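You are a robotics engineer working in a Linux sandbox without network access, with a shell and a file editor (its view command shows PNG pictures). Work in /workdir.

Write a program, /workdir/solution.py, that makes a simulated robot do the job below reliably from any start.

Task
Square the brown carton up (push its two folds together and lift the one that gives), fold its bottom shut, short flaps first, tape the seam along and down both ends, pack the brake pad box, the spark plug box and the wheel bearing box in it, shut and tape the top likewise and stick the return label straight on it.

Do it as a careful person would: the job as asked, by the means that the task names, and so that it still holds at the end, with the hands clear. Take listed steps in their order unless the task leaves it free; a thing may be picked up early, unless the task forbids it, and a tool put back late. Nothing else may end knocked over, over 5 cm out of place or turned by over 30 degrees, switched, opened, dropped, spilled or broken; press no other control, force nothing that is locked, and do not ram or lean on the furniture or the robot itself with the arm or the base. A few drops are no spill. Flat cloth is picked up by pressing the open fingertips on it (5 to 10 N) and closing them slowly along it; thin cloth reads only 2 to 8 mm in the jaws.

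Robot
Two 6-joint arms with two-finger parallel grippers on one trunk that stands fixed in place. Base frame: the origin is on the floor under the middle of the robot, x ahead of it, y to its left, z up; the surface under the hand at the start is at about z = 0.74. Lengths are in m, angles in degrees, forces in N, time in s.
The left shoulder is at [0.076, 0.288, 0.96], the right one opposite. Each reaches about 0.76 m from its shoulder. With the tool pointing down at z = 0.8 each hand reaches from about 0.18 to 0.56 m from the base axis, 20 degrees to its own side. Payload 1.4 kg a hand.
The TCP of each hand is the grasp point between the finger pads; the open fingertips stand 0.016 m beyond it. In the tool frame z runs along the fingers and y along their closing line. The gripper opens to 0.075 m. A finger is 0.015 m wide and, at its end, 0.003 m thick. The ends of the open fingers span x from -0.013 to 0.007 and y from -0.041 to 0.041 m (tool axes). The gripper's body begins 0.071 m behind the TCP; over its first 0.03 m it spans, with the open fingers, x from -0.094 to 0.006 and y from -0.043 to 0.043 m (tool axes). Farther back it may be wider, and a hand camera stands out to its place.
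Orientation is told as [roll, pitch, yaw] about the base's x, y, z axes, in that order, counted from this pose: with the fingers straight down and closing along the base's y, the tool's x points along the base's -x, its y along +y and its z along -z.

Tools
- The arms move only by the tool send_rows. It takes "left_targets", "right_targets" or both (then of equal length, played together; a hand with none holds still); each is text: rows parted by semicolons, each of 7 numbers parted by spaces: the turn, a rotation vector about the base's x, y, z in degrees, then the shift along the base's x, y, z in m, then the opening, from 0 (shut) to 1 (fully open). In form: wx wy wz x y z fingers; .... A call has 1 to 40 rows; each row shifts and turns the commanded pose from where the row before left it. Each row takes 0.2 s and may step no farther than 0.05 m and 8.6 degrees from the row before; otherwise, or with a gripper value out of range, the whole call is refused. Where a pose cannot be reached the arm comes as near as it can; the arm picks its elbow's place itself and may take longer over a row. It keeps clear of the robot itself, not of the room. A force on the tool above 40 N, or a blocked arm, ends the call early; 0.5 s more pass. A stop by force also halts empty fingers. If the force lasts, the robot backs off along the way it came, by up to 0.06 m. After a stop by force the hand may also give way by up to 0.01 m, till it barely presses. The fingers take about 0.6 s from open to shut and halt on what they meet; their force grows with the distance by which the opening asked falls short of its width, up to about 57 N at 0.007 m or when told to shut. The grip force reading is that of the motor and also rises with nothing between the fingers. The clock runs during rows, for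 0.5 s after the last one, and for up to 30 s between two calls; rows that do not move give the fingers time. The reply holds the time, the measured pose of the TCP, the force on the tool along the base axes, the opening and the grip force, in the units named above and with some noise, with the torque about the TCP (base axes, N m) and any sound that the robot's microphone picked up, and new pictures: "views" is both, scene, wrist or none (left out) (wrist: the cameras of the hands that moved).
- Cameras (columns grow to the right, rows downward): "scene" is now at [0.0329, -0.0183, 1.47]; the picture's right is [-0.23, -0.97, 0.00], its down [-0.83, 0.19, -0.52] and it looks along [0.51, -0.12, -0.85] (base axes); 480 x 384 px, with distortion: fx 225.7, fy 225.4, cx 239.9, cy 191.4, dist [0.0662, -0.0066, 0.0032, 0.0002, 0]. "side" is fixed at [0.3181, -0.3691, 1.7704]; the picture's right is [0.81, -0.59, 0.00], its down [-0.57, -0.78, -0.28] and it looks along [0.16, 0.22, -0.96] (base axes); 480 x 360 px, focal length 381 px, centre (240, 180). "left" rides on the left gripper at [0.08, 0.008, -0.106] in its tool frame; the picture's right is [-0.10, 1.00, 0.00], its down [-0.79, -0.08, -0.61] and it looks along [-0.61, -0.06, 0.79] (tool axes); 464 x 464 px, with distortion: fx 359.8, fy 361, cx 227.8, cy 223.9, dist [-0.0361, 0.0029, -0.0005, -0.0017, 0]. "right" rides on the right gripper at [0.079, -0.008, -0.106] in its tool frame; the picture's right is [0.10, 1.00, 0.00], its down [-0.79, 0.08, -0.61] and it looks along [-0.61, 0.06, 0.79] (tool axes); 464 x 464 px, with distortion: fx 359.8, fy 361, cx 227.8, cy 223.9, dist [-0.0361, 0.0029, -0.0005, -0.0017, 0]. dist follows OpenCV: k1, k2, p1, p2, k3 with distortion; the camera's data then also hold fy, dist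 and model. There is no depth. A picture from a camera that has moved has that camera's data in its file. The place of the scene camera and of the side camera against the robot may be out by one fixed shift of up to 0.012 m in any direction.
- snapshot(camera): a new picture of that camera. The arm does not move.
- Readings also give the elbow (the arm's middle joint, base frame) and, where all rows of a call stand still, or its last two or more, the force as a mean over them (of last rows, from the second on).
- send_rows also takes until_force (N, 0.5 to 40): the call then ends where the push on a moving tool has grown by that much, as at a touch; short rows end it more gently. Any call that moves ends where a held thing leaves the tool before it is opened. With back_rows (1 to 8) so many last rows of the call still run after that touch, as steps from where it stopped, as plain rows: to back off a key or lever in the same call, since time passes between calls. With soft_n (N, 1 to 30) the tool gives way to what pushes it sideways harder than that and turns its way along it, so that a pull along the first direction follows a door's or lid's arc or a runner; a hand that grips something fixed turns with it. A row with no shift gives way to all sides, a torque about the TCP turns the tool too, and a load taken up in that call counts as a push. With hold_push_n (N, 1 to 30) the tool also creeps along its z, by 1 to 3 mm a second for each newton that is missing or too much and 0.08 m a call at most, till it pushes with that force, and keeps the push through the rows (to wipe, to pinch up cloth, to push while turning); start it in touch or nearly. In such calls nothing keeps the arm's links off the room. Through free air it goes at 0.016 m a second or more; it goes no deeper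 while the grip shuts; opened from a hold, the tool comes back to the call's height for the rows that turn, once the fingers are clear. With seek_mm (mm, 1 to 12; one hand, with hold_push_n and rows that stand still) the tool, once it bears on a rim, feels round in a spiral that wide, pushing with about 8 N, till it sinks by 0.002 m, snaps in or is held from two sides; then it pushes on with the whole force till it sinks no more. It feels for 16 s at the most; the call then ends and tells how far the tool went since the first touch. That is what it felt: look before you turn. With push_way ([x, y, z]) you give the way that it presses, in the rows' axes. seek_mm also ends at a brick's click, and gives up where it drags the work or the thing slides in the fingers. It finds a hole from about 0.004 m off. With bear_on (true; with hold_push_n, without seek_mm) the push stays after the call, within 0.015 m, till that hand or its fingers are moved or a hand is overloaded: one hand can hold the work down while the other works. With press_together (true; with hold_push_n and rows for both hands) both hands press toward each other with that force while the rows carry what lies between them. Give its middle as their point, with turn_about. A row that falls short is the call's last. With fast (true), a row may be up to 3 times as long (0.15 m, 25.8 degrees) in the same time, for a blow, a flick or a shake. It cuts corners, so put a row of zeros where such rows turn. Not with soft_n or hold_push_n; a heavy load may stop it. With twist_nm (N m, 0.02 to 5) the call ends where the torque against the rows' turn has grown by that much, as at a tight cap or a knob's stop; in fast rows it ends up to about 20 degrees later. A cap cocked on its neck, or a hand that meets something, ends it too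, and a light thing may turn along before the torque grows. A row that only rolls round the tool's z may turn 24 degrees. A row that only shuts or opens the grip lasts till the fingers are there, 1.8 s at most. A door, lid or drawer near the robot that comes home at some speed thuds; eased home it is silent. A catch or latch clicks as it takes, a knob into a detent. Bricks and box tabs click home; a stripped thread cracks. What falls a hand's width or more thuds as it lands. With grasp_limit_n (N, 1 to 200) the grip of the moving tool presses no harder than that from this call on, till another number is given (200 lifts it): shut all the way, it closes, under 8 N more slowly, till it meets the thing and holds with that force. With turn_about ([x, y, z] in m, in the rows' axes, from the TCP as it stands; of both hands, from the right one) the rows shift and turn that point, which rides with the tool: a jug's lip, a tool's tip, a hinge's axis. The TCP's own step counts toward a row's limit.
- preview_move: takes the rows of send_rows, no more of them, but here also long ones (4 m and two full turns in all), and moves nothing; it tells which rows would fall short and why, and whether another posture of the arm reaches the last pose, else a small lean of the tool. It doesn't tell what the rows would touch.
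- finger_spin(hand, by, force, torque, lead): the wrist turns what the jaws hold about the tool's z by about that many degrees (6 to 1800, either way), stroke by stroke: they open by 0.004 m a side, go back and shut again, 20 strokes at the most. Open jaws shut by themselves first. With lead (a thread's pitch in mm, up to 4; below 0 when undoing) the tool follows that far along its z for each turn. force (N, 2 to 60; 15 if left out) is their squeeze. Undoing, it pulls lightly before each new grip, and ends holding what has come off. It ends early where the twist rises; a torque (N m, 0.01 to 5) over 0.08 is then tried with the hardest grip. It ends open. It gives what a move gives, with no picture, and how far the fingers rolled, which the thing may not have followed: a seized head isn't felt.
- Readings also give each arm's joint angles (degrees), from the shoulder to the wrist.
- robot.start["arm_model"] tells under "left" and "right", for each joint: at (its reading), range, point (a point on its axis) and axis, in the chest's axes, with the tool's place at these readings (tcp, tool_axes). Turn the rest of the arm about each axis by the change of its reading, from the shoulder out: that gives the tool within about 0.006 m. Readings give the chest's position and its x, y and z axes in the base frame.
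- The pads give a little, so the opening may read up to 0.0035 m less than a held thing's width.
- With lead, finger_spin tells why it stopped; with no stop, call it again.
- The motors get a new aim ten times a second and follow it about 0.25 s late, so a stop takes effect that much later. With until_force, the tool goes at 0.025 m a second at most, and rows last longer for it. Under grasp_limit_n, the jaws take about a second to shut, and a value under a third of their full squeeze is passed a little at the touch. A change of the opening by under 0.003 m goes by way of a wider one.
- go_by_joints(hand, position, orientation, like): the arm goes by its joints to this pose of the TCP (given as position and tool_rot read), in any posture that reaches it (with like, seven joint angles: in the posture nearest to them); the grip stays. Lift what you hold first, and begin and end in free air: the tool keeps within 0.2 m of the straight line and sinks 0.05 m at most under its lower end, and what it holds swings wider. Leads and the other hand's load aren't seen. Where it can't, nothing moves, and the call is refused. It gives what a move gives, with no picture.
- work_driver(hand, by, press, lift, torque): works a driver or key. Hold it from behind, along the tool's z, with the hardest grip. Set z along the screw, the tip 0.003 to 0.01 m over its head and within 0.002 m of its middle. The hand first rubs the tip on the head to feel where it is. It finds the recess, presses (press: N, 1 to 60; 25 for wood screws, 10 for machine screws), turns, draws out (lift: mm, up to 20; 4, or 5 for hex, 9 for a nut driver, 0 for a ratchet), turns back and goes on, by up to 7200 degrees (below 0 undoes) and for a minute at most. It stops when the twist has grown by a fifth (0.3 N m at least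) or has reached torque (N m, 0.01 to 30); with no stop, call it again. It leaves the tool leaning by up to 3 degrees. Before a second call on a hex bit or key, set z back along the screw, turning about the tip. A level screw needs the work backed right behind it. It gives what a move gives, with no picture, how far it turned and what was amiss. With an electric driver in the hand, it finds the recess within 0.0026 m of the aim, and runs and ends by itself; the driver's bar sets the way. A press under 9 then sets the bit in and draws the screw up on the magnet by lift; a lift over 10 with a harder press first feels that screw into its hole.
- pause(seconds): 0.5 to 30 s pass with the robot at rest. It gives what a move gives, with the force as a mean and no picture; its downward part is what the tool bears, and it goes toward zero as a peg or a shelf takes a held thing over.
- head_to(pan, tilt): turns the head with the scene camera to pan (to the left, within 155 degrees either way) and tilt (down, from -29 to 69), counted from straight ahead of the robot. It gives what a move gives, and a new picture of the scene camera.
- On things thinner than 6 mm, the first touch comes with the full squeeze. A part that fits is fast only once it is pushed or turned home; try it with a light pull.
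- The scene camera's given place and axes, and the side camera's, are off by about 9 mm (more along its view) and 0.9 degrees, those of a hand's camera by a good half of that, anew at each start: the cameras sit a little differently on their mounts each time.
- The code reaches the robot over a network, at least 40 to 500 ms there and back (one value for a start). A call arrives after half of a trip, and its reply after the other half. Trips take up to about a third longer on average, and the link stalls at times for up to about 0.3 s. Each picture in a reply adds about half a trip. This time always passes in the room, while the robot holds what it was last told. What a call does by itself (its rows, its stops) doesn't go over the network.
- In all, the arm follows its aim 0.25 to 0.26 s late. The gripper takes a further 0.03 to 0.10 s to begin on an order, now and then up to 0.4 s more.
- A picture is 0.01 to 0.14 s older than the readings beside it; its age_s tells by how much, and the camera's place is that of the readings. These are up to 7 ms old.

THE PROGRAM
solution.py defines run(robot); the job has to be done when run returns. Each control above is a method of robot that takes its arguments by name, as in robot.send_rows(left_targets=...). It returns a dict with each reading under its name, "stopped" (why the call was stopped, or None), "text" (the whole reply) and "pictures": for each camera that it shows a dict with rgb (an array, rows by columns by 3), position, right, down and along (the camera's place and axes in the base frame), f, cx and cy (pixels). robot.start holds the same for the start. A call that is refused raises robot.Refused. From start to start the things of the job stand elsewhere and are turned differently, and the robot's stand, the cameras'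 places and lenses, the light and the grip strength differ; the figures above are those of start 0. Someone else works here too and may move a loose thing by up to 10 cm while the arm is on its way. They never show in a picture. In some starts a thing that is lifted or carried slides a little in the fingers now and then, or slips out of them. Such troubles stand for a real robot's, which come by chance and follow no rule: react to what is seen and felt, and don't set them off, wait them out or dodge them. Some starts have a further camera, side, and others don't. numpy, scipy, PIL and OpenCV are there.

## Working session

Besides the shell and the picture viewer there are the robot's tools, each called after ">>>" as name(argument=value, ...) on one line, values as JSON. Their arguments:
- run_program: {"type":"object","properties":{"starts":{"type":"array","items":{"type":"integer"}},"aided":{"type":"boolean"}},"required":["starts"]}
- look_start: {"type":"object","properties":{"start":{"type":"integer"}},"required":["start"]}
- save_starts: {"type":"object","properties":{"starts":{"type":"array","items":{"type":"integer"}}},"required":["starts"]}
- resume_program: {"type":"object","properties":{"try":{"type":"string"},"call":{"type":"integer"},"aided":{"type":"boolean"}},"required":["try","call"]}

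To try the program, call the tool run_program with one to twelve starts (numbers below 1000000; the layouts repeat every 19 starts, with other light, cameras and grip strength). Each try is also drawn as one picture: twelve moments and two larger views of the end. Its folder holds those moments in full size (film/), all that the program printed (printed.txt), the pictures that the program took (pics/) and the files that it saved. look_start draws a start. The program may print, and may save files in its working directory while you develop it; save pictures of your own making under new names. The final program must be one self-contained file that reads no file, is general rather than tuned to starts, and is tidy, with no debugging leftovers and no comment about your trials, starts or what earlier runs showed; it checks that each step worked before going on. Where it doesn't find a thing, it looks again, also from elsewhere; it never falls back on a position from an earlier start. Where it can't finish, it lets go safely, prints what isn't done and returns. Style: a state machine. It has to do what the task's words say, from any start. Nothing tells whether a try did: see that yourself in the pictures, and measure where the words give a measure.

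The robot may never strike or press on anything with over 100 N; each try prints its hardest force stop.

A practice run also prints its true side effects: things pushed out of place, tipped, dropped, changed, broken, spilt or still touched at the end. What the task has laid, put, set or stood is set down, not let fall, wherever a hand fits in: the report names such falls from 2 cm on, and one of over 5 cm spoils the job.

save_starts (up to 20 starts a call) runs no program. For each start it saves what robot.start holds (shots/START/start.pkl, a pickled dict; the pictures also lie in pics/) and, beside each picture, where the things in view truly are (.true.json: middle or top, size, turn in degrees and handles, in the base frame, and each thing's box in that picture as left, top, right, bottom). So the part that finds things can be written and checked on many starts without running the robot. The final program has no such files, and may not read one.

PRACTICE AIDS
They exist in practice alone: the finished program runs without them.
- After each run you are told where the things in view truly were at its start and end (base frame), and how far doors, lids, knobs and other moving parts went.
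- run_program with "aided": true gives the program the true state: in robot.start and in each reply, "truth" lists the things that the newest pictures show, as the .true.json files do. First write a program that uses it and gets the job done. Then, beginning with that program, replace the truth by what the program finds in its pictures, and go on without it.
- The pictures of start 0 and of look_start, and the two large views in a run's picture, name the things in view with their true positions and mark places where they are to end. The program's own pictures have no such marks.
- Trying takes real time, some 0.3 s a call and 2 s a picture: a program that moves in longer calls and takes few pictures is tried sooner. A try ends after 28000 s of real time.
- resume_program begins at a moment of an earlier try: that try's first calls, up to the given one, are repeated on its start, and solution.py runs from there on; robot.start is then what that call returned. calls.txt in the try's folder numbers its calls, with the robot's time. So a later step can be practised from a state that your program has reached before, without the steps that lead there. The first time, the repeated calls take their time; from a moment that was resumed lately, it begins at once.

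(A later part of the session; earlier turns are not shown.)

```bash
cd /workdir; tail -c +28800 src/e_job.py
```

```text
 OTHER[h]: brace(-push * (1, 1, 0))}, step=0.015)
            raise Trouble('a long flap does not go down')

        self.approach({'right': straddling(0.04, gap=0.026, back=0.07), 'left': on_flap('left', carton.flaps[2], gap=0.025)})
        body.track([{'right': straddling(0.04, gap=0.026, back=back)} for back in (0.055, 0.03)], step=0.015)
        body.follow({'right': [straddling(0.025, -2 * Z, 0.02, 0.005), straddling(0, -5 * Z, 0.012), straddling(0, -5 * Z)],
                     'left': on_flap('left', carton.flaps[2])}, step=0.012)
        fold('left', lambda force: straddling(0, force - 5 * Z), 0.4)
        body.follow({'left': on_flap('left', 90, -13 * Z), 'right': straddling(0, gap=0.02)}, step=0.015)
        body.follow({'right': straddling(0.04, gap=0.026, back=0.075)}, step=0.02)
        carton.flaps[:3] = 92, 92, 90
        body.bring({'right': on_flap('right', carton.flaps[3], gap=0.025)}, self.everything())
        body.follow({'right': on_flap('right', carton.flaps[3])}, step=0.012)
        fold('right', lambda force: on_flap('left', 90, 0.6 * force - 15 * Z), 0)
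        body.follow({h: [on_flap(h, a) for a in (90, 70, 46)] + [on_flap(h, 46, gap=0.025)] for h in HANDS}, step=0.015)
        carton.flaps[2:] = 48, 48
        return 'take_gun' if min(self.see_carton().flaps[2:]) > 35 else 'fold_short'

    # ------------------------------------------------------------ states: taping

    def gun_holding(self, gun, force=0 * Z):
        """The command under which the gun in the right hand is at this pose and its roller exerts that force."""
        return self.body.upheld('right', compose(gun, self.grasp), [(gun[0] + gun[1] @ ROLLER, force)])

    def grasp_worth(self, guns, grasp):
        """For each list of gun poses, how well the right hand can have this grasp at all of them."""
        p, R = stacked([[compose(gun, grasp) for gun in way] for way in guns])
        return self.body.worth('right', p, R, [self.obstacles(without=['gun']) + [self.bulk()]] * p.shape[1], 0.75, margin=0.01)

    def pick_gun(self, grasp):
        body = self.body
        p, R = compose(self.gun, grasp)
        self.hover('right', [(p + 0.08 * Z + offset * R[:, 0], R) for offset in (0.02, 0)], 0.75)
        self.gun = self.eyes.gun_close_by(self.eyes.look('right'), self.gun)
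        self.gun_home = self.gun_home or self.gun
        p, R = compose(self.gun, grasp)
        body.track([{'right': (p + height * Z, R)} for height in (0.055, 0.04, 0.015, 0, 0)], step=0.02)
        body.grip('right', 0, grasp_limit_n=200, rest=1)
        if not 0.012 < body.width('right') < 0.035:
            raise Trouble('the hand missed the handle of the tape gun')
        self.grasp, self.gun_place, self.gun = grasp, self.gun, None
        body.hold('right', grasp, GUN_SPHERES, GUN_WEIGHT)
        body.follow({'right': [self.gun_holding((self.gun_place[0] + height * Z, self.gun_place[1])) for height in (0.0, 0.04)]}, step=0.015)

    def check_grasp(self):
        self.grasp = self.eyes.gun_in_hand(self.eyes.look('right'), self.grasp)
        self.body.hold('right', self.grasp, GUN_SPHERES, GUN_WEIGHT)

    def put_gun(self, gun):
        body = self.body
        body.travel('right', compose((gun[0] + 0.04 * Z, gun[1]), self.grasp), self.everything())
        with suppress(Unseen):
            self.check_grasp()
        body.follow({'right': [self.gun_holding((gun[0] + 0.01 * Z, gun[1])), compose((gun[0] - 0.004 * Z, gun[1]), self.grasp)]}, step=0.01)
        body.grip('right', 0.75)
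        body.forget_load('right')
        self.grasp, self.gun = None, gun
        body.shift({'right': 0.07 * Z}, step=0.02)

    def see_gun(self):
        self.park()
        self.gun = self.eyes.gun(self.eyes.look(screens=self.carton.blocks() if self.carton else ()))
        return self.gun

    def move_gun(self, goal):
        grasps = [gun_grasp(pitch, backward) for backward in (False, True) for pitch in (20, 30, 10, 40)]
        self.pick_gun(max(grasps, key=lambda grasp: min(self.grasp_worth([[self.gun, goal]], grasp)[0], 0.8)))
        self.put_gun(goal)

    def gun_rest(self):
        """A place beside the work, and near its own, where the gun lies so that the hand can take it both ways round."""
        home, bulk = self.gun_home or self.gun, self.bulk()
        blocks = [self.things['stand'], self.work_area(0.47), bulk._replace(half=bulk.half + 0.03 * np.abs(bulk.axes[2]))]
        guns = [(vec(x, y, home[0][2]), yawed(toward)) for toward in range(35, 80, 8) for x in np.arange(0.33, 0.6, 0.03) for y in np.arange(-0.75, -0.45, 0.025)]
        worth = np.minimum(*(self.grasp_worth([[gun] for gun in guns], gun_grasp(20, backward)) for backward in (True, False)))
        for k, gun in enumerate(guns):
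            spots = np.vstack([outline(block)[::2] for block in gun_blocks(gun)])
            room = min(self.eyes.within_table(gun[0])[0] - 0.06, *(distance_to(spots, block).min() for block in blocks))
            worth[k] = min(worth[k], room / 0.025) - 1.5 * np.linalg.norm(gun[0] - home[0])
        print('   rest', guns[np.argmax(worth)][0].round(2), heading(guns[np.argmax(worth)][1][:, 0]), worth.max().round(2))  # DEV
        return guns[np.argmax(worth)]

    def take_gun(self):
        """Taping needs the hand's camera on the side of the gun's head; the wrist reaches that only once the gun is turned."""
        if not self.is_at('taping', 0.025, 5):
            return self.shift_carton('taping', 'take_gun')
        gun = self.see_gun()
        if self.grasp_worth([[gun]], gun_grasp(20, True))[0] < 0.6:
            self.move_gun(self.gun_rest())
            return 'take_gun'
        self.pick_gun(gun_grasp(20, True))
        return 'tape'

    def gun_at(self, station, height, lean, carton=None):
        """The gun with its roller over that station of the seam, at a height above the flaps."""
        carton = carton or self.carton
        return gun_rolling(carton.at(station, 0, TOP + height), carton.axes[:, 0], lean)

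    def roll(self, station, height, lean, force=0 * Z, times=1):
        """Move the roller toward a place, learning what the arm lags behind. Returns its station and height."""
        body, arm, gun = self.body, self.body.arms['right'], self.gun_at(station, height, lean)
        for _ in range(times):
            body.follow({'right': arm.chain(arm.angles(*self.gun_holding(gun, force))[0] + self.lag)[:2]}, step=0.012, swing=4)
            held = compose(body.pose('right'), invert(self.grasp))
            roller = held[0] + held[1] @ ROLLER
            miss = gun[0] + gun[1] @ ROLLER - roller
            give = unit(force) * (miss @ unit(force)) if force.any() else 0
            error = arm.angles(*compose((gun[0] - give, gun[1]), self.grasp))[0] - arm.angles(*body.pose('right'))[0]
            self.lag = self.lag + 0.6 * error * min(1, 0.012 / np.linalg.norm(miss - give + 1e-9))
            if np.linalg.norm(miss - give) < 0.005:
                break
        return (self.carton.axes.T @ (roller - self.carton.at(0, 0, TOP)))[[0, 2]]

    def roll_on_wall(self, station, heights, lean):
        """Roll over an end wall, and once more and harder unless the tape is heard to come off the roll. Returns the push."""
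        inward, rips = -np.sign(station) * self.carton.axes[:, 0], self.body.sounds['rip']
        for push in (6.5 * inward, 9 * inward):
            for share, height in [(0.3, heights[0]), (0.65, heights[0])] + [(1, height) for height in heights]:
                if abs(self.roll(station, height, lean, share * push)[0]) < abs(station) - 0.022:
                    raise Trouble('the carton gives way to the roller')
            if self.body.sounds['rip'] > rips:
                return push
            self.roll(1.08 * station, heights[0], lean, times=4)
        raise Trouble('no tape comes off the roll')

    def tape(self):
        """Roll up the right end wall and along half the seam, while the left hand holds both long flaps down."""
        body, carton = self.body, self.carton

        def on_seam(height, force, opening=0.5, back=0.0):
            return (*body.bearing('left', carton.at(0.08 + back, 0, TOP + height), carton.end_on(0, 43), -force * Z), opening)

        self.approach({'right': compose(self.gun_at(-0.175, -0.045, -20), self.grasp), 'left': on_seam(0.08, 0, 1)})
        body.follow({'left': [on_seam(0.045, 4, 1), on_seam(0.02, 9, 1), on_seam(0.005, 13, 0.8), on_seam(0, 15)]}, step=0.012)
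        carton.flaps, self.lag = [90] * 4, np.zeros(6)
        self.check_grasp()
        self.roll(-0.165, -0.045, -20, times=5)
        self.roll(-0.15, -0.045, -20, times=2)
        push = self.roll_on_wall(-0.136, (-0.045, -0.036, -0.027, -0.018), -20)
        self.roll(-0.138, -0.01, -18, 0.3 * push)
        for way in ((-0.142, 0.008, -10), (-0.137, 0.018, 0), (-0.127, 0.022, 8), (-0.112, 0.02, 15)):
            self.roll(*way)
        self.check_grasp()
        for station in np.arange(-0.105, -0.02, 0.018):
            self.roll(station, ROLLER_RADIUS, 16, -7 * Z)
        body.follow({'left': on_seam(0.03, 0, back=0.04)}, step=0.02)
        return 'tape_end'

    def pin(self, carton, grasp):
        """How the left hand best pins the carton down beside the seam while the gun passes: worth, fingertips and tool axes."""
        body, arm = self.body, self.body.arms['left']
        R = np.tile(leanings(range(20, 71, 10), range(-150, -59, 15), (0, 45, -45, 90, -90)), (3, 1, 1))
        tips = np.repeat([carton.at(station, -0.06, TOP) for station in (0.02, 0.06, 0.095)], len(R) // 3, 0)
        p = behind(tips, R)
        q, share = arm.yielding(p, R, [(tips, -PINNING * Z)])
        worth = np.minimum(share, 2 * body.worth('left', p[:, None], R[:, None], [self.obstacles() + [carton.trunk()]], 0, margin=0.01))
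        for way in ((0.03, 0.01, 32), (0.1, 0.01, 48), (0.148, 0, 60), (0.136, -0.052, 60)):
            other = compose(self.gun_at(*way, carton), grasp)
            gaps = [body.gaps('left', angles, [], 0, other)[0] for angles in (arm.angles(p, R)[0], q)]
            worth = np.min([worth, gaps[0][:, 14:].min(1) / 0.015, gaps[0][:, 38:].min(1) / 0.045, gaps[1][:, 38:].min(1) / 0.045], axis=0)
        k = np.argmax(worth - 0.5 * np.abs((tips - carton.centre) @ carton.axes[:, 0] - 0.06))
        print('   pin', worth[k].round(2), share[k].round(2), (carton.axes.T @ (tips[k] - carton.centre)).round(2), Rotation.from_matrix(R[k] @ DOWN).as_euler('ZYZ', degrees=True).round())  # DEV
        return worth[k], tips[k], R[k]

    def tape_end(self):
        """Roll on along the seam and down the left end wall, and tip the gun there till it cuts the tape."""
        body = self.body
        _, tip, R = self.pin(self.carton, self.grasp)
        body.bring({'left': (behind(tip + 0.03 * Z, R), R, 0)}, self.everything())
        body.track([{'left': (behind(tip + 0.015 * Z, R), R)}] * 2, step=0.015)
        body.follow({'left': [body.bearing('left', tip, R, -force * Z) for force in (6, 14, PINNING)]}, step=0.015)
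        self.check_grasp()
        for station, lean in ((-0.012, 22), (0.01, 28), (0.035, 32), (0.06, 36), (0.08, 42), (0.095, 46), (0.106, 50)):
            rise = self.roll(station, ROLLER_RADIUS, lean, -7 * Z)[1] - ROLLER_RADIUS
        for station, height, lean in ((0.12, 0.014, 53), (0.135, 0.014, 57), (0.147, 0.004, 60)):
            self.roll(station, rise + height, lean)
        self.check_grasp()
        self.roll(0.147, rise - 0.018, 60, times=6)
        push = self.roll_on_wall(0.136, rise - vec(0.018, 0.027, 0.036, 0.045, 0.052), 60)
        snaps = body.sounds['snap']
        for lean, share in ((52, 1), (43, 0.8), (34, 0.6)):
            self.roll(0.136, rise - 0.052, lean, share * push)
            if body.sounds['snap'] > snaps:
                break
        for way in ((0.15, -0.052, lean - 3), (0.165, -0.05, min(lean - 5, 35)), (0.185, -0.04, 27)):
            self.roll(*way)
        body.follow({'left': (behind(tip + 0.05 * Z, R), R)}, step=0.02)
        body.bring({'left': PARKED['left']}, self.everything())
        self.put_gun(self.gun_place)
        return 'check_tape'

    def check_tape(self):
        """The tape has to lie on both long flaps and on both end walls."""
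        carton, top = self.see_carton(), HEIGHT / 2 + CARD
        shares = [self.eyes.taped(self.eyes.look(), carton, np.array([carton.at(x, y, top) for x in np.linspace(-0.1, 0.1, 15) for y in (-0.007, 0.007)]))]
        for h in HANDS:
            wall = np.array([carton.at(SIDE[h] * (LENGTH / 2 + CARD), y, top - z) for z in (0.012, 0.018, 0.024, 0.03) for y in (-0.008, 0, 0.008)])
            shares.append(self.eyes.taped(self.look_at(h, wall.mean(0), -SIDE[h] * carton.axes[:, 0] - 0.5 * Z, 0.22), carton, wall))
        print('   tape', np.round(shares, 2))  # DEV
        if min(shares) < 0.7:
            raise Trouble('the tape does not lie all along the seam and down both ends')
        return 'turn_over' if self.face == 'bottom' else 'return_gun'

    def return_gun(self):
        gun, home = self.see_gun(), self.gun_home
        if np.linalg.norm(gun[0] + gun[1] @ GUN_MIDDLE - home[0] - home[1] @ GUN_MIDDLE) < 0.025 and np.linalg.norm(turn_of(gun[1] @ home[1].T)) < 15:
            return 'take_label'
        self.move_gun(home)
        return 'return_gun'

    # ------------------------------------------------------------ states: turning over and packing

    def turn_over(self):
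        """Tip the carton away from the robot twice, so that it stands on its taped bottom."""
        carton = self.carton
        if self.face == 'bottom':
            if not self.is_at('turning', 0.04, 10):
                return self.shift_carton('turning', 'turn_over')
            carton = self.carton = Carton(carton.centre, carton.axes @ turn(180 * X), legs=False)
            self.face = 'top'
        if carton.axes[2, 2] > 0.5:
            return 'pack'
        if carton.axes[2, 2] < -0.5:
            self.carry(carton.settled(*self.places['turning'][:2], yawed(90) @ turn(-90 * X)))
        else:
            self.carry_by_flap(self.place('packing'))
        self.see_carton()
        return 'turn_over'

    def reach_for(self, name, leans, more=(), shift=0):
        """The best of a box's grasps with these leans: its worth, the tool's pose in the box's axes, and the box with those axes."""
        box, blocks = self.things[name], [block for block in self.everything() if block is not self.things[name]]
        ways = [(box_grasp(box, lean), turned) for lean in leans for turned in turnings(box)]
        p, R = stacked([[compose((box.centre + shift + height * Z, box.axes), grasp) for height in (0, 0.07)] for grasp, box in ways])
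        worth = self.body.worth('left', p, R, [[*blocks, *more]] * 2, 1.0, margin=0.008)
        return worth.max(), *ways[np.argmax(worth > worth.max() - 0.1)]

    def free_box(self, name):
        """Take a box to where it is out of the way and easy to take again. One that cannot be grasped is first drawn free."""
        box, (worth, *way) = self.things[name], self.reach_for(name, BOX_LEANS)
        if worth < ENOUGH:
            self.loosen('left', [box], box.centre + box.half[2] * Z, lambda shift: self.reach_for(name, BOX_LEANS, shift=shift)[0])
        else:
            self.pick_box(name, *way)
            self.set_aside(*self.held)
        self.things[name] = self.eyes.box(self.overview(), name)

    def pick_box(self, name, grasp, box):
        """Take a box with the left hand, looking again from close by."""
        body = self.body
        p, R = compose(box, grasp)
        self.hover('left', [(p + 0.08 * Z + offset * R[:, 0], R) for offset in (0.035, 0.018, 0)], 1)
        box = self.eyes.box_close_by(self.eyes.look('left'), name, box)
        p, R = compose(box, grasp)
        body.track([{'left': (p + height * Z, R)} for height in (0.055, 0.04, 0.018, 0.003, 0)], step=0.02)
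        body.grip('left', 0, grasp_limit_n=35, rest=1)
        if abs(body.width('left') - 2 * box.half[1]) > 0.008:
            raise Trouble('the hand missed the %s box' % name)
        del self.things[name]
        self.held = name, grasp, box
        body.hold('left', grasp, block_spheres(box.half), BOX_WEIGHT)
        body.track([{'left': (p + height * Z, R)} for height in (0.02, 0.045)], step=0.015)

    def set_aside(self, name, grasp, box):
        """Set the held box down on a free spot to the left of the work."""
        self.body.forget_load('left')
        spots = np.array([vec(x, y, box.centre[2]) for x in np.arange(0.24, 0.62, 0.02) for y in np.arange(0.08, 0.48, 0.02)])
        places = [Block(spot, yawed(degrees) @ box.axes, box.half) for spot in spots[self.eyes.within_table(spots) > 0.04] for degrees in range(-90, 91, 30)]
        blocks, outlines = self.everything() + [self.work_area(left=0.02)], np.array([outline(place)[::2] for place in places])
        room = np.min([distance_to(outlines, block).min(1) for block in blocks], axis=0)
        room = np.minimum(room, [self.eyes.within_table(points[::9]).min() + 0.045 for points in outlines])
        places, room = zip(*sorted(zip(places, room), key=lambda option: -option[1])[:600])

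        def worth_of(grasp, half_turn):
            p, R = stacked([[compose((place.centre, place.axes @ yawed(half_turn)), grasp)] for place in places])
            return self.body.worth('left', p, R, [blocks], 1.0, margin=0.008), p, R

        worth, p, R = worth_of(grasp, 0)
        again = np.maximum(*(worth_of(box_grasp(box, PACKING_LEAN), half_turn)[0] for half_turn in (0, 180)))
        worth = np.min([worth, again, np.array(room) / 0.07, 0 * worth + 0.9], axis=0)
        k = np.argmax(worth - 0.7 * np.linalg.norm(p[:, 0] - box.centre, axis=1) - 0.03 * np.abs(R[:, 0] - box.axes @ grasp[1]).sum((1, 2)))
        print('   aside', name, places[k].centre.round(3), worth[k].round(2))  # DEV
        self.body.hold('left', grasp, block_spheres(box.half), BOX_WEIGHT)
        self.lower_box([(p[k, 0] + height * Z, R[k, 0]) for height in (0.06, 0.035, 0.015, -0.002)], 2 * box.half[1])
        self.things[name] = standing(box.half, places[k])

    def lower_box(self, way, width):
        """Lower the held box along a way, let go of it at the end, and draw the hand back the same way."""
        body = self.body
        body.travel('left', way[0], self.everything())
        body.track([{'left': pose} for pose in way[:1] + way[:-1] + [(way[-1][0] + 0.006 * Z, way[-1][1])]], step=0.02)
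        body.follow({'left': way[-1]}, step=0.006, rest=1)
        body.grip('left', (width + 0.009) / 0.075)
        body.forget_load('left')
        self.held = None
        body.follow({'left': way[-2::-1]}, step=0.02)

    def pack(self):
        """Set the next box down toward the right end, where it leaves the left short flap room to swing in."""
        names = [name for name in BERTHS if name in self.things]
        if not names:
            return 'fold_short'
        if not self.is_at('packing', 0.03, 15):
            return self.shift_carton('packing', 'pack')
        body, carton, name = self.body, self.carton, names[0]
        worth, grasp, box = self.reach_for(name, [PACKING_LEAN])
        if worth < ENOUGH - 0.02 * self.visits['pack']:
            self.free_box(name)
            return 'pack'
        lane, floor, tilt = BERTHS[name]
        axes, opening = carton.axes @ turn(tilt * X), (2 * box.half[1] + 0.008) / 0.075
        berths = [compose((carton.at(station, lane, 0.008 - HEIGHT / 2 + floor + np.abs(axes[2]) @ box.half), axes), grasp) for station in (-0.025, -0.035, -0.045, -0.055)]
        worth = body.worth('left', *stacked([[pose] for pose in berths]), [self.everything()], opening, margin=0.008)
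        print('   pack', name, np.round(worth, 2))  # DEV
        self.pick_box(name, grasp, box)
        self.lower_box(body.climb('left', berths[np.argmax(worth)], self.everything(), TABLE + 0.235, opening)[::-1], 2 * box.half[1])
        self.see_carton()
        return 'pack'

    # ------------------------------------------------------------ states: the label

    def laying(self, station, height, pinch):
        """The left hand's pose when it holds the label over the carton, the label pointing to the right end."""
        R = label_pinch(self.carton.axes @ yawed(180), 30, *pinch[1:])
        return behind(self.carton.at(station, LABEL_LANE, HEIGHT / 2 + CARD + height), R), R

    def pinching(self, label, pinch, back=0.0, height=0.0):
        R = label_pinch(label.axes, *pinch)
        return behind(label.centre + label.axes @ vec(0.017 - LABEL[0] - back, 0, height - 0.002), R), R

    def best_pinch(self, label, blocks):
        """The worth of the best way to pinch the label and lay it on the carton, and its dip, skew and flip."""
        pinches = [(dip, skew, flip) for dip in (30, 35, 40, 45) for skew in (0, -10, 10, -20, 20, -30, 30, -40, 40) for flip in (1, -1)]
        ways = [[self.pinching(label, pinch, back) for back in (0, 0.05)] + [self.laying(station, 0.02, pinch) for station in (0.04, 0.1)] for pinch in pinches]
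        worth = self.body.worth('left', *stacked(ways), [blocks] * 2 + [self.everything()] * 2, 0.35, margin=0.008)
        return max((min(value, 0.7) - (pinch[0] - 30 + abs(pinch[1])) / 200, pinch) for value, pinch in zip(worth, pinches))

    def take_label(self):
        """Pinch the end of the label that juts out, and peel it off the feeder."""
        body, feeder = self.body, self.things['feeder']
        x, y, toward = self.places['taping']
        beside = self.carton.settled(x, y, yawed(toward)).blocks()
        cramped = self.best_pinch(label_on(feeder), self.obstacles() + beside)[0] < self.best_pinch(label_on(feeder), self.obstacles())[0] - 0.11
        self.places.setdefault('labelling', (x, y - 0.07 * cramped, toward))
        if not self.is_at('labelling', 0.04, 20):
            return self.shift_carton('labelling', 'take_label')
        label = self.eyes.label_close_by(self.look_at('left', label_on(feeder).centre, 0.4 * feeder.axes[:, 0] - Z, 0.22), feeder)
        worth, self.pinch = self.best_pinch(label, self.everything())
        self.pinch = globals().get('PINCH', self.pinch)  # DEV
        print('   label', self.pinch, round(worth, 2), cramped, label.centre - label_on(feeder).centre)  # DEV
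        self.approach({'left': (*self.pinching(label, self.pinch, 0.055), 0.35)}, [feeder._replace(half=0.85 * FEEDER)])
        lag = body.track([{'left': self.pinching(label, self.pinch, back)} for back in (0.045, 0.04, 0.03, 0.015, 0, 0)], step=0.015)
        body.grip('left', 0, grasp_limit_n=200, rest=2)
        peeling = ((0.005, 0.005), (0.012, 0.015), (0.025, 0.03), (0.04, 0.05), (0.06, 0.08), (0.07, 0.11))
        body.track([{'left': self.pinching(label, self.pinch, *way)} for way in peeling], loads=lag, step=0.01)
        if body.width('left') < 0.00015:
            raise Trouble('the hand missed the label')
        body.load['left'] = np.array([(0, 0, 0.05, 0.04), (0, 0, 0.1, 0.04)])
        return 'stick_label'

    def stick_label(self):
        """Lay the label beside the seam from its free end on, press that end, let go of the other, and dab it all down."""
        body, carton, top = self.body, self.carton, HEIGHT / 2 + CARD
        R = self.best_axes('right', leanings((30, 40, 20), heading(carton.axes[:, 0]) + vec(0, -20, -40, 20), (0, 90, -90)),
                           [carton.at(station, LABEL_LANE, top + 0.005) for station in (-0.045, 0.045)], self.obstacles(), 0.5)

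        def laying(station, height):
            return {'left': self.laying(station, height, self.pinch)}

        def dabbing(station, height, force=0.0):
            return (*body.bearing('right', carton.at(station, LABEL_LANE, top + height), R, -force * Z), 0.5)

        self.approach({**laying(0.012, 0.12), 'right': dabbing(-0.11, 0.08)})
        body.forget_load('left')
        lowering = ((0.012, 0.1), (0.012, 0.085), (0.012, 0.07), (0.015, 0.06), (0.024, 0.045), (0.031, 0.03), (0.036, 0.015), (0.038, 0.006))
        lag = body.track([laying(*way) for way in lowering], step=0.01)
        for station in (-0.045, -0.02):
            body.follow({'right': [dabbing(station, 0.025), dabbing(station, 0, 8)]}, step=0.01, rest=1)
        body.grip('left', 0.15, rest=1)
        body.track([laying(*way) for way in ((0.05, 0.008), (0.065, 0.01), (0.08, 0.015), (0.11, 0.03), (0.14, 0.06))], loads=lag, step=0.01)
        body.bring({'left': PARKED['left']}, self.everything())
        for last, station in ((-0.02, 0.005), (0.005, 0.028), (0.028, 0.047)):
            body.follow({'right': [dabbing(last, 0.02), dabbing(station, 0.02), dabbing(station, 0, 8)]}, step=0.01, rest=1)
        body.follow({'right': dabbing(0.047, 0.05)}, step=0.02)
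        return 'check_label'

    def check_label(self):
        carton = self.see_carton()
        label = self.eyes.label_on_carton(self.eyes.look(), carton, LABEL_LANE)
        print('The label lies %.0f degrees off the seam.' % wrap(heading(label.axes[:, 0]) - heading(carton.axes[:, 0]), 180))
        return 'done'

    # ------------------------------------------------------------ the machine

    def step(self, state):
        """Run one state. A trouble leads to recovery, and a state that keeps failing leads to giving up."""
        self.visits[state] += 1
        if self.visits[state] > MOST_VISITS or self.failures[state] > MOST_FAILURES:
            return 'give_up'
        try:
            return getattr(self, state)()
        except Trouble as trouble:
            print('Trouble in %s: %s.' % (state, trouble))
            self.failures[state] += 1
            if state != 'recover':
                self.interrupted = state
            return 'recover'

    def withdraw(self):
        """Get the hands out of what they were doing, and set down what they still hold."""
        body = self.body
        if self.grasp and body.width('right') < 0.01:
            self.grasp, self.gun = None, self.gun_place
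            body.forget_load('right')
        if self.held and body.width('left') < 0.02:
            self.things[self.held[0]], self.held = self.held[2], None
            body.forget_load('left')
        body.follow({h: body.pose(h) for h in HANDS}, step=0.015)
        for h, holding in zip(HANDS, (self.held, self.grasp)):
            if not holding and body.opening[h] < 0.1 and body.width(h) > 0.0002:
                body.grip(h, 0.8, grasp_limit_n=200)
            body.back_out(h, self.everything())
        if self.grasp:
            self.put_gun(self.gun_place)
        if self.held:
            self.set_aside(*self.held)
        self.park()
        for h in HANDS:
            body.settle(h)

    def recover(self):
        self.withdraw()
        if self.carton:
            self.see_carton()
        elif self.work_x:
            self.see_blank()
        return {'square': 'straighten', 'tape': 'take_gun', 'tape_end': 'check_tape', 'check_tape': 'take_gun', 'stick_label': 'take_label'}.get(self.interrupted, self.interrupted)

    def give_up(self):
        with suppress(Trouble):
            self.withdraw()
        print('Not done: everything from the step "%s" on, at the %s of the carton.' % (self.interrupted, self.face))
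        return 'done'


def run(robot):
    body = Body(robot)
    job, state = Job(body, Eyes(body)), 'survey'
    while state != 'done':
        state = job.step(state)
```

```bash
cd /workdir; cat src/b_body.py src/c_model.py
```

```text
class Trouble(Exception):
    """A step did not work."""


class NoWay(Trouble):
    """No collision-free way was found."""


TABLE = 0.74
DECK, MAST, HEAD = (Block(vec(*centre), np.eye(3), vec(*half)) for centre, half in (
    ((-0.04, 0, 0.7), (0.206, 0.42, 0.165)), ((-0.06, 0, 1.2), (0.045, 0.04, 0.35)), ((-0.01, 0, 1.43), (0.09, 0.09, 0.12))))
FIXTURES = [Block(vec(0.5, 0, TABLE - 0.2), np.eye(3), vec(1, 2, 0.2)), DECK, MAST, HEAD]


class Body:
    """The robot's calls, the commanded poses that persist between them, and moves that keep clear of things."""

    def __init__(self, robot):
        self.robot = robot
        self.reading = robot.start
        self.arms = {h: Arm(robot.start['arm_model'][h], np.array(robot.start['chest position'])) for h in HANDS}
        self.aim = {h: self.pose(h) for h in HANDS}
        self.opening = {h: 1.0 for h in HANDS}
        self.load = {h: np.zeros((0, 4)) for h in HANDS}
        self.weight = {h: 0.0 for h in HANDS}
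        self.sounds = Counter()
        self.random = np.random.default_rng(0)

    def call(self, name, **arguments):
        try:
            reply = getattr(self.robot, name)(**arguments)
        except self.robot.Refused as refusal:
            raise Trouble('a call was refused: %s' % refusal)
        self.reading = {**self.reading, **reply}
        self.sounds.update(re.findall(r'\w+', ' '.join(re.findall(r'heard:(.*)', reply['text']))))
        return reply

    def read_pose(self, h):
        return np.array(self.reading[h + '_position']), tool(*self.reading[h + '_tool_rot'])

    def pose(self, h):
        return self.arms[h].true(self.read_pose(h))

    def calibrate(self, h, errors):
        told = self.arms[h].told(self.aim[h])
        self.arms[h].calibrate(errors)
        self.aim[h] = self.arms[h].true(told)

    def force(self, h):
        return np.array(self.reading[h + '_ft_force'])

    def width(self, h):
        return self.reading[h + '_opening']

    def follow(self, paths, step=0.04, swing=8.0, rest=0, **options):
        """Send the hands through lists of poses, side by side. A third entry in a pose sets the opening."""
        paths = {h: [path] if isinstance(path, tuple) else list(path) for h, path in paths.items()}
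        rows, aims = {h: [] for h in paths}, {h: [] for h in paths}
        now, opening = {h: self.arms[h].told(self.aim[h]) for h in paths}, dict(self.opening)
        for i in range(max(map(len, paths.values()))):
            goals = {h: path[min(i, len(path) - 1)] for h, path in paths.items()}
            goals = {h: self.arms[h].told(self.arms[h].eased(*goal[:2])) + goal[2:] for h, goal in goals.items()}
            moves = {h: (turn_of(goals[h][1] @ now[h][1].T), goals[h][0] - now[h][0]) for h in paths}
            count = max(1, *(math.ceil(max(np.linalg.norm(w) / swing, np.linalg.norm(d) / step)) for w, d in moves.values()))
            for h, (w, d) in moves.items():
                opening[h] = goals[h][2] if len(goals[h]) > 2 else opening[h]
                rows[h] += [np.r_[w / count, d / count, opening[h]]] * count
                aims[h] += [(now[h][0] + d * k / count, turn(w * k / count) @ now[h][1]) for k in range(1, count + 1)]
                now[h] = goals[h][:2]
        for h in paths:
            rows[h] += [np.r_[np.zeros(6), opening[h]]] * rest
            aims[h] += aims[h][-1:] * rest
        total = len(next(iter(rows.values())))
        for first in range(0, total, 40):
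            last = min(first + 40, total)
            text = {h + '_targets': ';'.join(' '.join('%.6f' % v for v in row) for row in rows[h][first:last]) for h in paths}
            reply = self.call('send_rows', views='none', **text, **options)
            shortfalls = re.findall(r'short by ([\d.]+) m and ([\d.]+) degrees', reply['text'])
            cut_short = reply['stopped'] or any(float(far) > 0.005 or float(angle) > 5 for far, angle in shortfalls)
            for h in paths:
                self.aim[h] = self.pose(h) if cut_short else self.arms[h].true(aims[h][last - 1])
                self.opening[h] = rows[h][last - 1][6]
            if cut_short:
                raise Trouble('a move was cut short: %s' % (reply['stopped'] or 'out of reach'))

    def track(self, ways, limit=15.0, gain=0.8, loads=None, **options):
        """Follow poses one by one, adding to each command what the soft arms lagged behind the one before."""
        lag = {h: np.zeros(6) for h in ways[0]} if loads is None else loads
        for way in ways:
            goal = {h: self.arms[h].angles(*way[h][:2])[0] for h in way}
            self.follow({h: (*self.arms[h].chain(goal[h] + lag[h])[:2], *way[h][2:]) for h in way}, **options)
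            for h in way:
                lag[h] = lag[h] + gain * (goal[h] - self.arms[h].angles(*self.pose(h))[0])
                lag[h] *= min(1.0, limit / max(np.linalg.norm(self.force(h)), 1.0))
        return lag

    def lags(self, poses, distance):
        return any(np.linalg.norm(self.pose(h)[0] - pose[0]) > distance for h, pose in poses.items())

    def grip(self, h, opening, **options):
        self.follow({h: (*self.aim[h], opening)}, **options)

    def shift(self, moves, **options):
        self.follow({h: (self.aim[h][0] + d, self.aim[h][1]) for h, d in moves.items()}, **options)

    def hold(self, h, grasp, spheres, weight):
        """Note that a hand holds a thing: the tool's pose and covering spheres, both in the thing's axes."""
        origin, axes = invert(grasp)
        self.load[h], self.weight[h] = np.c_[origin + spheres[:, :3] @ axes.T, spheres[:, 3]], weight

    def forget_load(self, h):
        self.load[h], self.weight[h] = np.zeros((0, 4)), 0.0

    def upheld(self, h, pose, loads=()):
        """The command under which a hand rests at a pose while it bears what it holds and exerts these loads."""
        if not self.weight[h]:
            return pose
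        p, R = pose[:2]
        return self.arms[h].pushing(p, R, [(p + R @ self.load[h][:, :3].mean(0), self.weight[h] * Z), *loads]) + tuple(pose[2:])

    def cover(self, h, opening=None):
        return np.vstack([hand_spheres(self.opening[h] if opening is None else opening), self.load[h]])

    def gaps(self, h, q, blocks, opening=None, other=None):
        """For joint angles q, each sphere's gap to the blocks and to the other arm, and the spheres' centres."""
        centres, radii = self.arms[h].spheres(q, self.cover(h, opening))
        gap = np.min([distance_to(centres, block) for block in blocks + FIXTURES], axis=0)
        gap[..., -2:] = 1.0
        if other is not False:
            arm = self.arms[OTHER[h]]
            spots, sizes = arm.spheres(arm.angles(*(other or self.pose(OTHER[h])))[0], self.cover(OTHER[h]))
            large = sizes > 0.0135
            large[:2] = True
            square = (centres ** 2).sum(-1)[..., None] + (spots[large] ** 2).sum(-1) - 2 * centres @ spots[large].T
            gap = np.minimum(gap, (np.sqrt(np.maximum(square, 0)) - sizes[large]).min(-1) - 0.01)
        return gap - radii, centres

    def route(self, h, start, goal, blocks, margin=0.025):
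        """Joint angles along a way from start to goal that keeps off the blocks."""
        arm = self.arms[h]
        ends = np.array([arm.angles(*start)[0], arm.angles(*goal)[0]])
        end_gaps, end_centres = self.gaps(h, ends, blocks)
        low, high = np.minimum(arm.limits[:, 0] + 0.1, ends.min(0)), np.maximum(arm.limits[:, 1] - 0.1, ends.max(0))
        low[2], low[4], high[4] = min(0.4, ends[:, 2].min()), min(-1.3, ends[:, 4].min()), max(1.3, ends[:, 4].max())

        def ways(vias, count):
            knots = np.concatenate([np.tile(ends[0], (len(vias), 1, 1)), vias, np.tile(ends[1], (len(vias), 1, 1))], 1)
            k = np.arange(1, count + 1)[:, None] / count
            return np.concatenate([knots[:, i, None] * (1 - k) + knots[:, i + 1, None] * k for i in range(3)], 1)

        def rate(vias, count=9):
            q = ways(vias, count)
            gap, centres = self.gaps(h, q, blocks)
            near = [end_gaps[i] + 0.25 * np.linalg.norm(centres - end_centres[i], axis=-1) for i in (0, 1)]
            lack = np.maximum(np.minimum(margin, np.minimum(*near)) - gap, 0).max(-1)
            length = np.linalg.norm(np.diff(q, axis=1, prepend=np.tile(ends[0], (len(q), 1, 1))) * [1, 1, 1, .5, .5, .3], axis=-1)
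            return length.sum(1) + 150 * lack.max(1) + 300 * lack.mean(1), lack.max(1)

        straight = ends[0] + vec(1 / 3, 2 / 3)[:, None] * (ends[1] - ends[0])
        best = straight
        if rate(best[None], 16)[1][0] > 0.003:
            lifts = [vec(0, -a, -b, 0, 0, 0) for a in (0.1, 0.3, 0.6) for b in (-0.3, 0, 0.25, 0.5)]
            pool = np.array([base + lift for base in (straight, ends) for lift in lifts] + [straight])
            for spread in (0.4, 0.3, 0.2, 0.15, 0.1, 0.07, 0.05, 0.03):
                pool = np.clip(pool, low, high)
                elite = pool[np.argsort(rate(pool)[0])[:4]]
                best = elite[0]
                if spread < 0.15 and rate(best[None], 16)[1][0] < 0.003:
                    break
                noise = self.random.normal(0, spread, (36, 2, 6)) * (self.random.random((36, 2, 6)) < 0.5)
                pool = np.concatenate([elite, np.repeat(elite, 9, 0) + noise])
            if rate(best[None], 16)[1][0] > 0.7 * margin:
                raise NoWay('no free way for the %s hand' % h)
        return np.vstack([ends[0], ways(best[None], 30)[0]])

    def travel(self, h, goal, blocks, step=0.045, swing=8.0):
        """Take one hand to a pose through free air; out of a narrow place and into one, by way of the air above it."""
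        ascent, descent = [self.pose(h) if self.weight[h] else self.aim[h]], [goal[:2]]
        try:
            q = self.route(h, ascent[0], descent[0], blocks)
        except NoWay:
            ascent, descent = (self.climb(h, end, blocks, min(end[0][2] + 0.07, TABLE + 0.24), None) for end in ascent + descent)
            q = self.route(h, ascent[-1], descent[-1], blocks)
        p, R = self.arms[h].chain(q)[:2]
        cost = np.maximum(np.linalg.norm(np.diff(p, axis=0), axis=1) / step,
                          np.linalg.norm(turn_of(R[1:] @ R[:-1].transpose(0, 2, 1)), axis=1) / swing)
        marks, spent = [], 0
        for i, c in enumerate(cost):
            if spent + c > 1:
                marks.append(i)
                spent = 0
            spent += c
        way = ascent[1:] + [(p[i], R[i]) for i in marks] + descent[:0:-1] + [goal]
        self.follow({h: [self.upheld(h, pose) for pose in way]}, step=step * 1.08, swing=swing * 1.06)

    def climb(self, h, pose, blocks, height, opening):
        """Poses that lead up out of a narrow place, each with the most room that is to be had near the one below."""
        arm, way = self.arms[h], [pose]
        while way[-1][0][2] < height:
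            change = np.zeros(6)
            for spread in (1, 0.6, 0.3, 0.15):
                trials = np.vstack([change, change + self.random.normal(0, spread, (100, 6)) * (1, 1, 0, 1, 1, 1)])
                p, R = way[-1][0] + 0.03 * Z + 0.008 * trials[:, :3], turn(4 * trials[:, 3:]) @ way[-1][1]
                gap = self.gaps(h, arm.angles(p, R)[0], blocks, opening, False)[0].min(-1)
                merit = np.minimum(gap, 0.025) + 0.003 * np.minimum(arm.room(p, R) - 6, 0) - 0.001 * (trials ** 2).sum(1)
                change = trials[np.argmax(merit)]
            way.append((p[np.argmax(merit)], R[np.argmax(merit)]))
        return way

    def back_out(self, h, blocks):
        """Draw a hand that is near to things back along its fingers, and up into free air."""
        p, R = self.aim[h]
        spots = np.array([p, p + 0.015 * Z - 0.03 * R[:, 2], p + 0.03 * Z - 0.012 * R[:, 2]])
        gaps = self.gaps(h, self.arms[h].angles(spots, np.array([R] * 3))[0], blocks, None, False)[0].min(1)
        if gaps[0] < 0.015:
            start = spots[1 if gaps[1] > min(gaps[2], 0.005) - 0.005 else 2], R
            self.follow({h: self.climb(h, start, blocks, min(start[0][2] + 0.12, TABLE + 0.3), None)}, step=0.012, swing=4)

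    def settle(self, h):
        """Make the robot's commanded pose the one that is noted here, for stops can part the two."""
        p, R = self.arms[h].told(self.aim[h])
        self.call('go_by_joints', hand=h, position=p.tolist(), orientation=Rotation.from_matrix(R @ DOWN).as_euler('xyz', degrees=True).tolist())

    def worth(self, h, p, R, scenes, opening=None, others=None, margin=0.015, touching=True):
        """How good each way (first axis) through poses (second axis) is: 1 for ample room, below 0 for none.

        scenes holds the blocks at each pose. Fingers that are touching need less room toward their tips.
        """
        room = self.arms[h].room(p, R).min(-1)
        worth = np.minimum(room / 10, 1.0) - 5 * (room < 2)
        able = np.nonzero(room >= 2)[0]
        for k, blocks in enumerate(scenes if len(able) else []):
            q = self.arms[h].angles(p[able, k], R[able, k])[0]
            gap = self.gaps(h, q, blocks, opening, others[k] if others else False)[0]
            need = np.full(gap.shape[-1], margin)
            if touching:
                gap[:, :4] = 1.0
                need[4:26] = np.minimum(margin, 0.15 * (TIP - hand_spheres(0)[4:26, 2]))
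            worth[able] = np.minimum(worth[able], (gap / need).min(-1))
        return worth

    def bearing(self, h, tip, R, force):
        """The command under which the fingertips rest at tip and exert that force."""
        return self.arms[h].pushing(behind(tip, R), R, [(tip, force)])

    def tip(self, h):
        p, R = self.pose(h)
        return p + TIP * R[:, 2]

    def bring(self, goals, blocks):
        """Take the hands to their poses one after the other, setting the opening first."""
        for order in (list(goals), list(goals)[::-1]):
            try:
                for h in order:
                    if len(goals[h]) > 2 and abs(goals[h][2] - self.opening[h]) > 0.01:
                        self.opening[h] = goals[h][2]
                    if np.linalg.norm(goals[h][0] - self.aim[h][0]) + np.abs(goals[h][1] - self.aim[h][1]).sum() > 1e-3:
                        self.travel(h, goals[h], blocks)
                return
            except NoWay as trouble:
                failure = trouble
        raise failure


def side_by_side(ways):
    """A list of poses for each hand, from a list of moments that each hold a pose for each hand."""
    return {h: [way[h] for way in ways] for h in ways[0]}


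def leaning(toward, tilt, spin=0):
    return leanings([tilt], [toward], [spin])[0]


def leanings(tilts, headings, spins):
    """Tool axes for each tilt from straight down, toward each heading, with each spin about the fingers."""
    grid = np.array(np.meshgrid(headings, tilts, spins, indexing='ij')).reshape(3, -1).T
    return Rotation.from_euler('ZYZ', grid * [1, -1, 1], degrees=True).as_matrix() @ DOWN


# ---------------------------------------------------------------- the carton

LENGTH, WIDTH, HEIGHT, FLAP, CARD = 0.24, 0.17, 0.101, 0.085, 0.004
TOP = HEIGHT / 2 + 0.003


class Carton:
    """The squared carton. Its axes run along the seam, across it, and toward the end that is worked on."""

    def __init__(self, centre, axes, flaps=(0, 0, 0, 0), legs=True):
        self.centre, self.axes, self.flaps, self.legs = centre, axes, list(flaps), legs

    def at(self, *local):
        return self.centre + self.axes @ vec(*local)

    def hinge(self, i):
        """Middle of a flap's hinge, the way out from its wall, and half its length; 0 and 1 are the short flaps."""
        sign, long = 1 - 2 * (i % 2), i > 1
        out = sign * self.axes[:, int(long)]
        middle = self.centre + out * (WIDTH if long else LENGTH) / 2 + self.axes[:, 2] * (HEIGHT / 2 - (0 if long else CARD))
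        return middle, out, (LENGTH if long else WIDTH - 2 * CARD) / 2

    def flap_axes(self, i, angle):
        """The way from hinge to edge of a flap that is folded by angle, and the normal of its outer face."""
        out, up, a = self.hinge(i)[1], self.axes[:, 2], math.radians(angle)
        return up * math.cos(a) - out * math.sin(a), out * math.cos(a) + up * math.sin(a)

    def flap_block(self, i, angle):
        middle, _, half = self.hinge(i)
        along, normal = self.flap_axes(i, angle)
        return Block(middle + along * FLAP / 2, np.column_stack([along, normal, np.cross(along, normal)]), vec(FLAP / 2, CARD / 2, half))

    def trunk(self):
        legs = FLAP if self.legs else 0
        return Block(self.at(0, 0, -legs / 2), self.axes, vec(LENGTH + CARD, WIDTH + CARD, HEIGHT + CARD + legs) / 2)

    def walls(self):
        _, _, half = self.trunk()
        depth = self.trunk().centre
        return [Block(depth + s * self.axes[:, k] * (half[k] - CARD / 2), self.axes, np.where(np.arange(3) == k, CARD / 2, half))
                for k in (0, 1) for s in (1, -1)]

    def blocks(self, hollow=False, without=()):
        flaps = [self.flap_block(i, a) for i, a in enumerate(self.flaps) if i not in without]
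        return flaps + (self.walls() if hollow else [self.trunk()])

    def plates(self, shear=0.0):
        """The flaps, walls and legs or floor as the cameras see them, with the end walls out of square by shear."""
        up, ends, flaps, rest = self.axes[:, 2], self.axes @ yawed(shear), [], []
        for i, angle in enumerate(np.radians(self.flaps)):
            sign, span, drop = 1 - 2 * (i % 2), LENGTH if i > 1 else WIDTH, HEIGHT / 2 - CARD * (i < 2)
            out = sign * (self.axes[:, 1] if i > 1 else ends[:, 0])
            middle = self.centre + sign * (ends[:, 1] * WIDTH if i > 1 else self.axes[:, 0] * LENGTH) / 2
            wall = np.column_stack([up, out, np.cross(up, out)])
            flap, half = wall @ yawed(-math.degrees(angle)), vec(FLAP, CARD, span - 2 * CARD) / 2
            flaps.append(Block(middle + up * drop + flap @ (half * (1, 1, 0)), flap, half))
            rest.append(Block(middle + out * CARD / 2, wall, vec(HEIGHT, CARD, span) / 2))
            rest += [Block(middle + out * CARD / 2 - up * (drop + FLAP / 2), wall, half)] * self.legs
        return flaps + rest + [Block(self.at(0, 0, -HEIGHT / 2), self.axes, vec(LENGTH, WIDTH, CARD) / 2)] * (not self.legs)

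    def hull(self):
        """One block round all of it."""
        rise = FLAP * math.cos(math.radians(min(min(self.flaps), 90)))
        centre, axes, half = self.trunk()
        return Block(centre + axes[:, 2] * rise / 2, axes, half + Z * rise / 2)

    def moved(self, centre, axes):
        return Carton(centre, axes, self.flaps, self.legs)

    def settled(self, x, y, axes):
        """The carton with these axes, resting on the table at (x, y)."""
        trial = self.moved(vec(x, y, 0), axes)
        centre, _, half = trial.hull()
        return self.moved(vec(x, y, TABLE - centre[2] + np.abs(axes[2]) @ half), axes)

    def way_to(self, goal, count, lift):
        """Poses on the way to goal that stay that far above the table."""
        swing, way = turn_of(goal.axes @ self.axes.T), []
        for k in np.linspace(0, 1, count):
            low = self.settled(*(self.centre + k * (goal.centre - self.centre))[:2], turn(k * swing) @ self.axes)
            way.append(low.moved(low.centre + lift * Z, low.axes))
        return [self] + way + [goal]

    def touching(self, i, angle, R, radius, station=0.0):
        """Where the fingertips are when fingers with axes R lie against the outer face of a flap."""
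        along, normal = self.flap_axes(i, angle)
        outline = (FINGER_OUTLINE - TIP * Z) @ R.T
        standoff = np.where(radius + outline @ along <= FLAP, CARD / 2 - outline @ normal, -1).max()
        return self.hinge(i)[0] + station * self.axes[:, int(i < 2)] + radius * along + standoff * normal

    def end_on(self, i, tilt):
        """Tool axes that lean in over an end wall, with the jaws across the seam."""
        out = self.hinge(i)[1]
        z = -Z * math.cos(math.radians(tilt)) - out * math.sin(math.radians(tilt))
        y = np.cross(out, Z)
        return np.column_stack([np.cross(y, z), y, z])


def finger_outline():
    """Points along the edges of the shut fingers, in tool axes."""
    z, knots = np.linspace(TIP, -0.06, 26), [-TIP, 0.002, 0.018, 0.035, 0.06]
    back = np.interp(-z, knots, [-0.010, -0.021, -0.038, -0.056, -0.086])
    thick = np.interp(-z, knots, [0.003, 0.008, 0.013, 0.021, 0.036])
    return np.vstack([np.column_stack([x + 0 * z, s * k * thick, z]) for x, k in ((back, 0.8), (0.006, 1)) for s in (1, -1)])


FINGER_OUTLINE = finger_outline()
Blank = namedtuple('Blank', 'fold axes angle')
Blank.__doc__ = """The carton before it is square: the middle of its left fold on the table, axes with x from the right
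fold to the left one, and the angle by which its narrow walls have risen."""


def blank_block(blank):
    lean, rise = WIDTH * math.cos(math.radians(blank.angle)), WIDTH * math.sin(math.radians(blank.angle)) + 0.008
    left, right = max(0, -lean), -LENGTH - max(0, lean)
    return Block(blank.fold + blank.axes @ vec((left + right) / 2, 0, rise / 2), blank.axes, vec(left - right, HEIGHT + 2 * FLAP, rise) / 2)


def blank_plates(blank):
    """The four walls, each with its flaps."""
    rising = blank.axes @ turn(blank.angle * Y)
    low, rise = blank.fold + CARD / 2 * Z, -WIDTH * rising[:, 0]
    along, over = -LENGTH * blank.axes[:, 0], CARD * rising[:, 2] * math.cos(math.radians(blank.angle))
    wide, narrow = vec(LENGTH, HEIGHT + 2 * FLAP + 0.002, CARD) / 2, vec(WIDTH, HEIGHT + 2 * FLAP - 0.006, CARD) / 2
    return [Block(low + along / 2, blank.axes, wide), Block(low + along + rise / 2, rising, narrow),
            Block(low + over + rise / 2, rising, narrow), Block(low + over + rise + along / 2, blank.axes, wide)]


def nudged(pose, x):
    """A pose shifted by x[0] and x[1] on the table and turned by x[2] degrees."""
    return pose[0] + vec(x[0], x[1], 0), yawed(x[2]) @ pose[1]


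# ---------------------------------------------------------------- the other things

BOXES = {'spark': vec(0.09, 0.048, 0.026) / 2, 'brake': vec(0.105, 0.054, 0.034) / 2, 'bearing': vec(0.054, 0.054, 0.024) / 2}
FEEDER, LABEL, STAND = vec(0.118, 0.12, 0.075) / 2, vec(0.114, 0.076, 0.0004) / 2, vec(0.193, 0.42, 0.265) / 2


def standing(half, pose):
    """The block of that size that stands on the table at a pose."""
    return Block(vec(pose[0][0], pose[0][1], TABLE + half[2]), pose[1], half)


def turnings(box):
    """A box with each of the axes whose y the jaws can span."""
    quarter = Block(box.centre, box.axes @ yawed(90), box.half[[1, 0, 2]])
    return [block._replace(axes=block.axes @ yawed(angle)) for block in (box, quarter) if block.half[1] < 0.03 for angle in (0, 180)]


def box_grasp(box, lean):
    """The tool's pose in a box's axes; it leans toward their -x."""
    R = leaning(180, lean)
    return behind((0.008 - box.half[2]) * Z, R), R


def label_on(feeder):
    """The label on its feeder; it juts out toward the feeder's -x."""
    return Block(feeder.centre + feeder.axes @ vec(-0.026, 0, FEEDER[2]), feeder.axes, LABEL)


def label_pinch(axes, dip, skew, flip):
    """Tool axes with the jaws above and below a label that runs along the x of these axes and dips by that angle."""
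    return axes @ turn(dip * Y) @ yawed(skew) @ np.column_stack([flip * Y, flip * Z, X])


def sheet_on(stand, depth=0.002):
    """The leaflet that leans on its stand, as a slab that reaches that far back."""
    axes = stand.axes @ turn(25 * Y)
    return Block(stand.centre - 0.03 * stand.axes[:, 0] + depth / 2 * axes[:, 0], axes, vec(depth / 2, STAND[1], 0.146))


ROLLER, ROLLER_RADIUS, GUN_MIDDLE, GUN_WEIGHT = vec(0.103, -0.058, 0), 0.01, vec(-0.0365, -0.0085, 0), 3.6
GUN_SPHERES = np.array([(0.03 * math.cos(a), 0.03 * math.sin(a), 0, 0.033) for a in np.arange(6) * math.pi / 3]
                       + [(0.105, -0.058, w, 0.013) for w in (-0.015, 0.015)] + [(0.07, -0.035, 0, 0.028)]
                       + [(u, -0.027, 0, 0.017) for u in (-0.12, -0.145, -0.172)])


def gun_blocks(gun):
    """A gun's pose is its hub, and axes with x from the handle to the head and z along the hub."""
    return [Block(gun[0] + gun[1] @ vec(0.03, -0.005, 0), gun[1], vec(0.087, 0.062, 0.029)),
            Block(gun[0] + gun[1] @ vec(-0.124, -0.027, 0), gun[1], vec(0.064, 0.011, 0.017))]


def disc(centre, axes, radius, half_height, sides):
    """Blocks that make up a regular prism."""
    half = vec(radius, radius * math.tan(math.pi / sides), half_height)
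    return [Block(centre, axes @ yawed(angle), half) for angle in np.arange(0, 180, 360 / sides)]


def gun_handle(gun):
    return Block(gun[0] + gun[1] @ vec(-0.124, -0.027, 0), gun[1], vec(0.064, 0.0095, 0.015))


def gun_red_parts(gun):
    """The handle and the upper cap of the hub, as the gun lies on either side."""
    return [gun_handle(gun)] + disc(gun[0] + 0.024 * Z, gun[1], 0.0365, 0.001, 12)


def gun_grasp(pitch, backward):
    """The tool's pose in the gun's axes."""
    return vec(-0.09, -0.027, -0.004), tool(0, -pitch, 0) @ yawed(180 * backward)


def gun_rolling(roller, way, lean):
    """The gun upright on its roller, its handle leaning by that many degrees along the way."""
    along = -Z * math.cos(math.radians(lean)) - way * math.sin(math.radians(lean))
    hub = np.cross(Z, way)
    axes = np.column_stack([along, np.cross(hub, along), hub])
    return roller - axes @ ROLLER, axes
```

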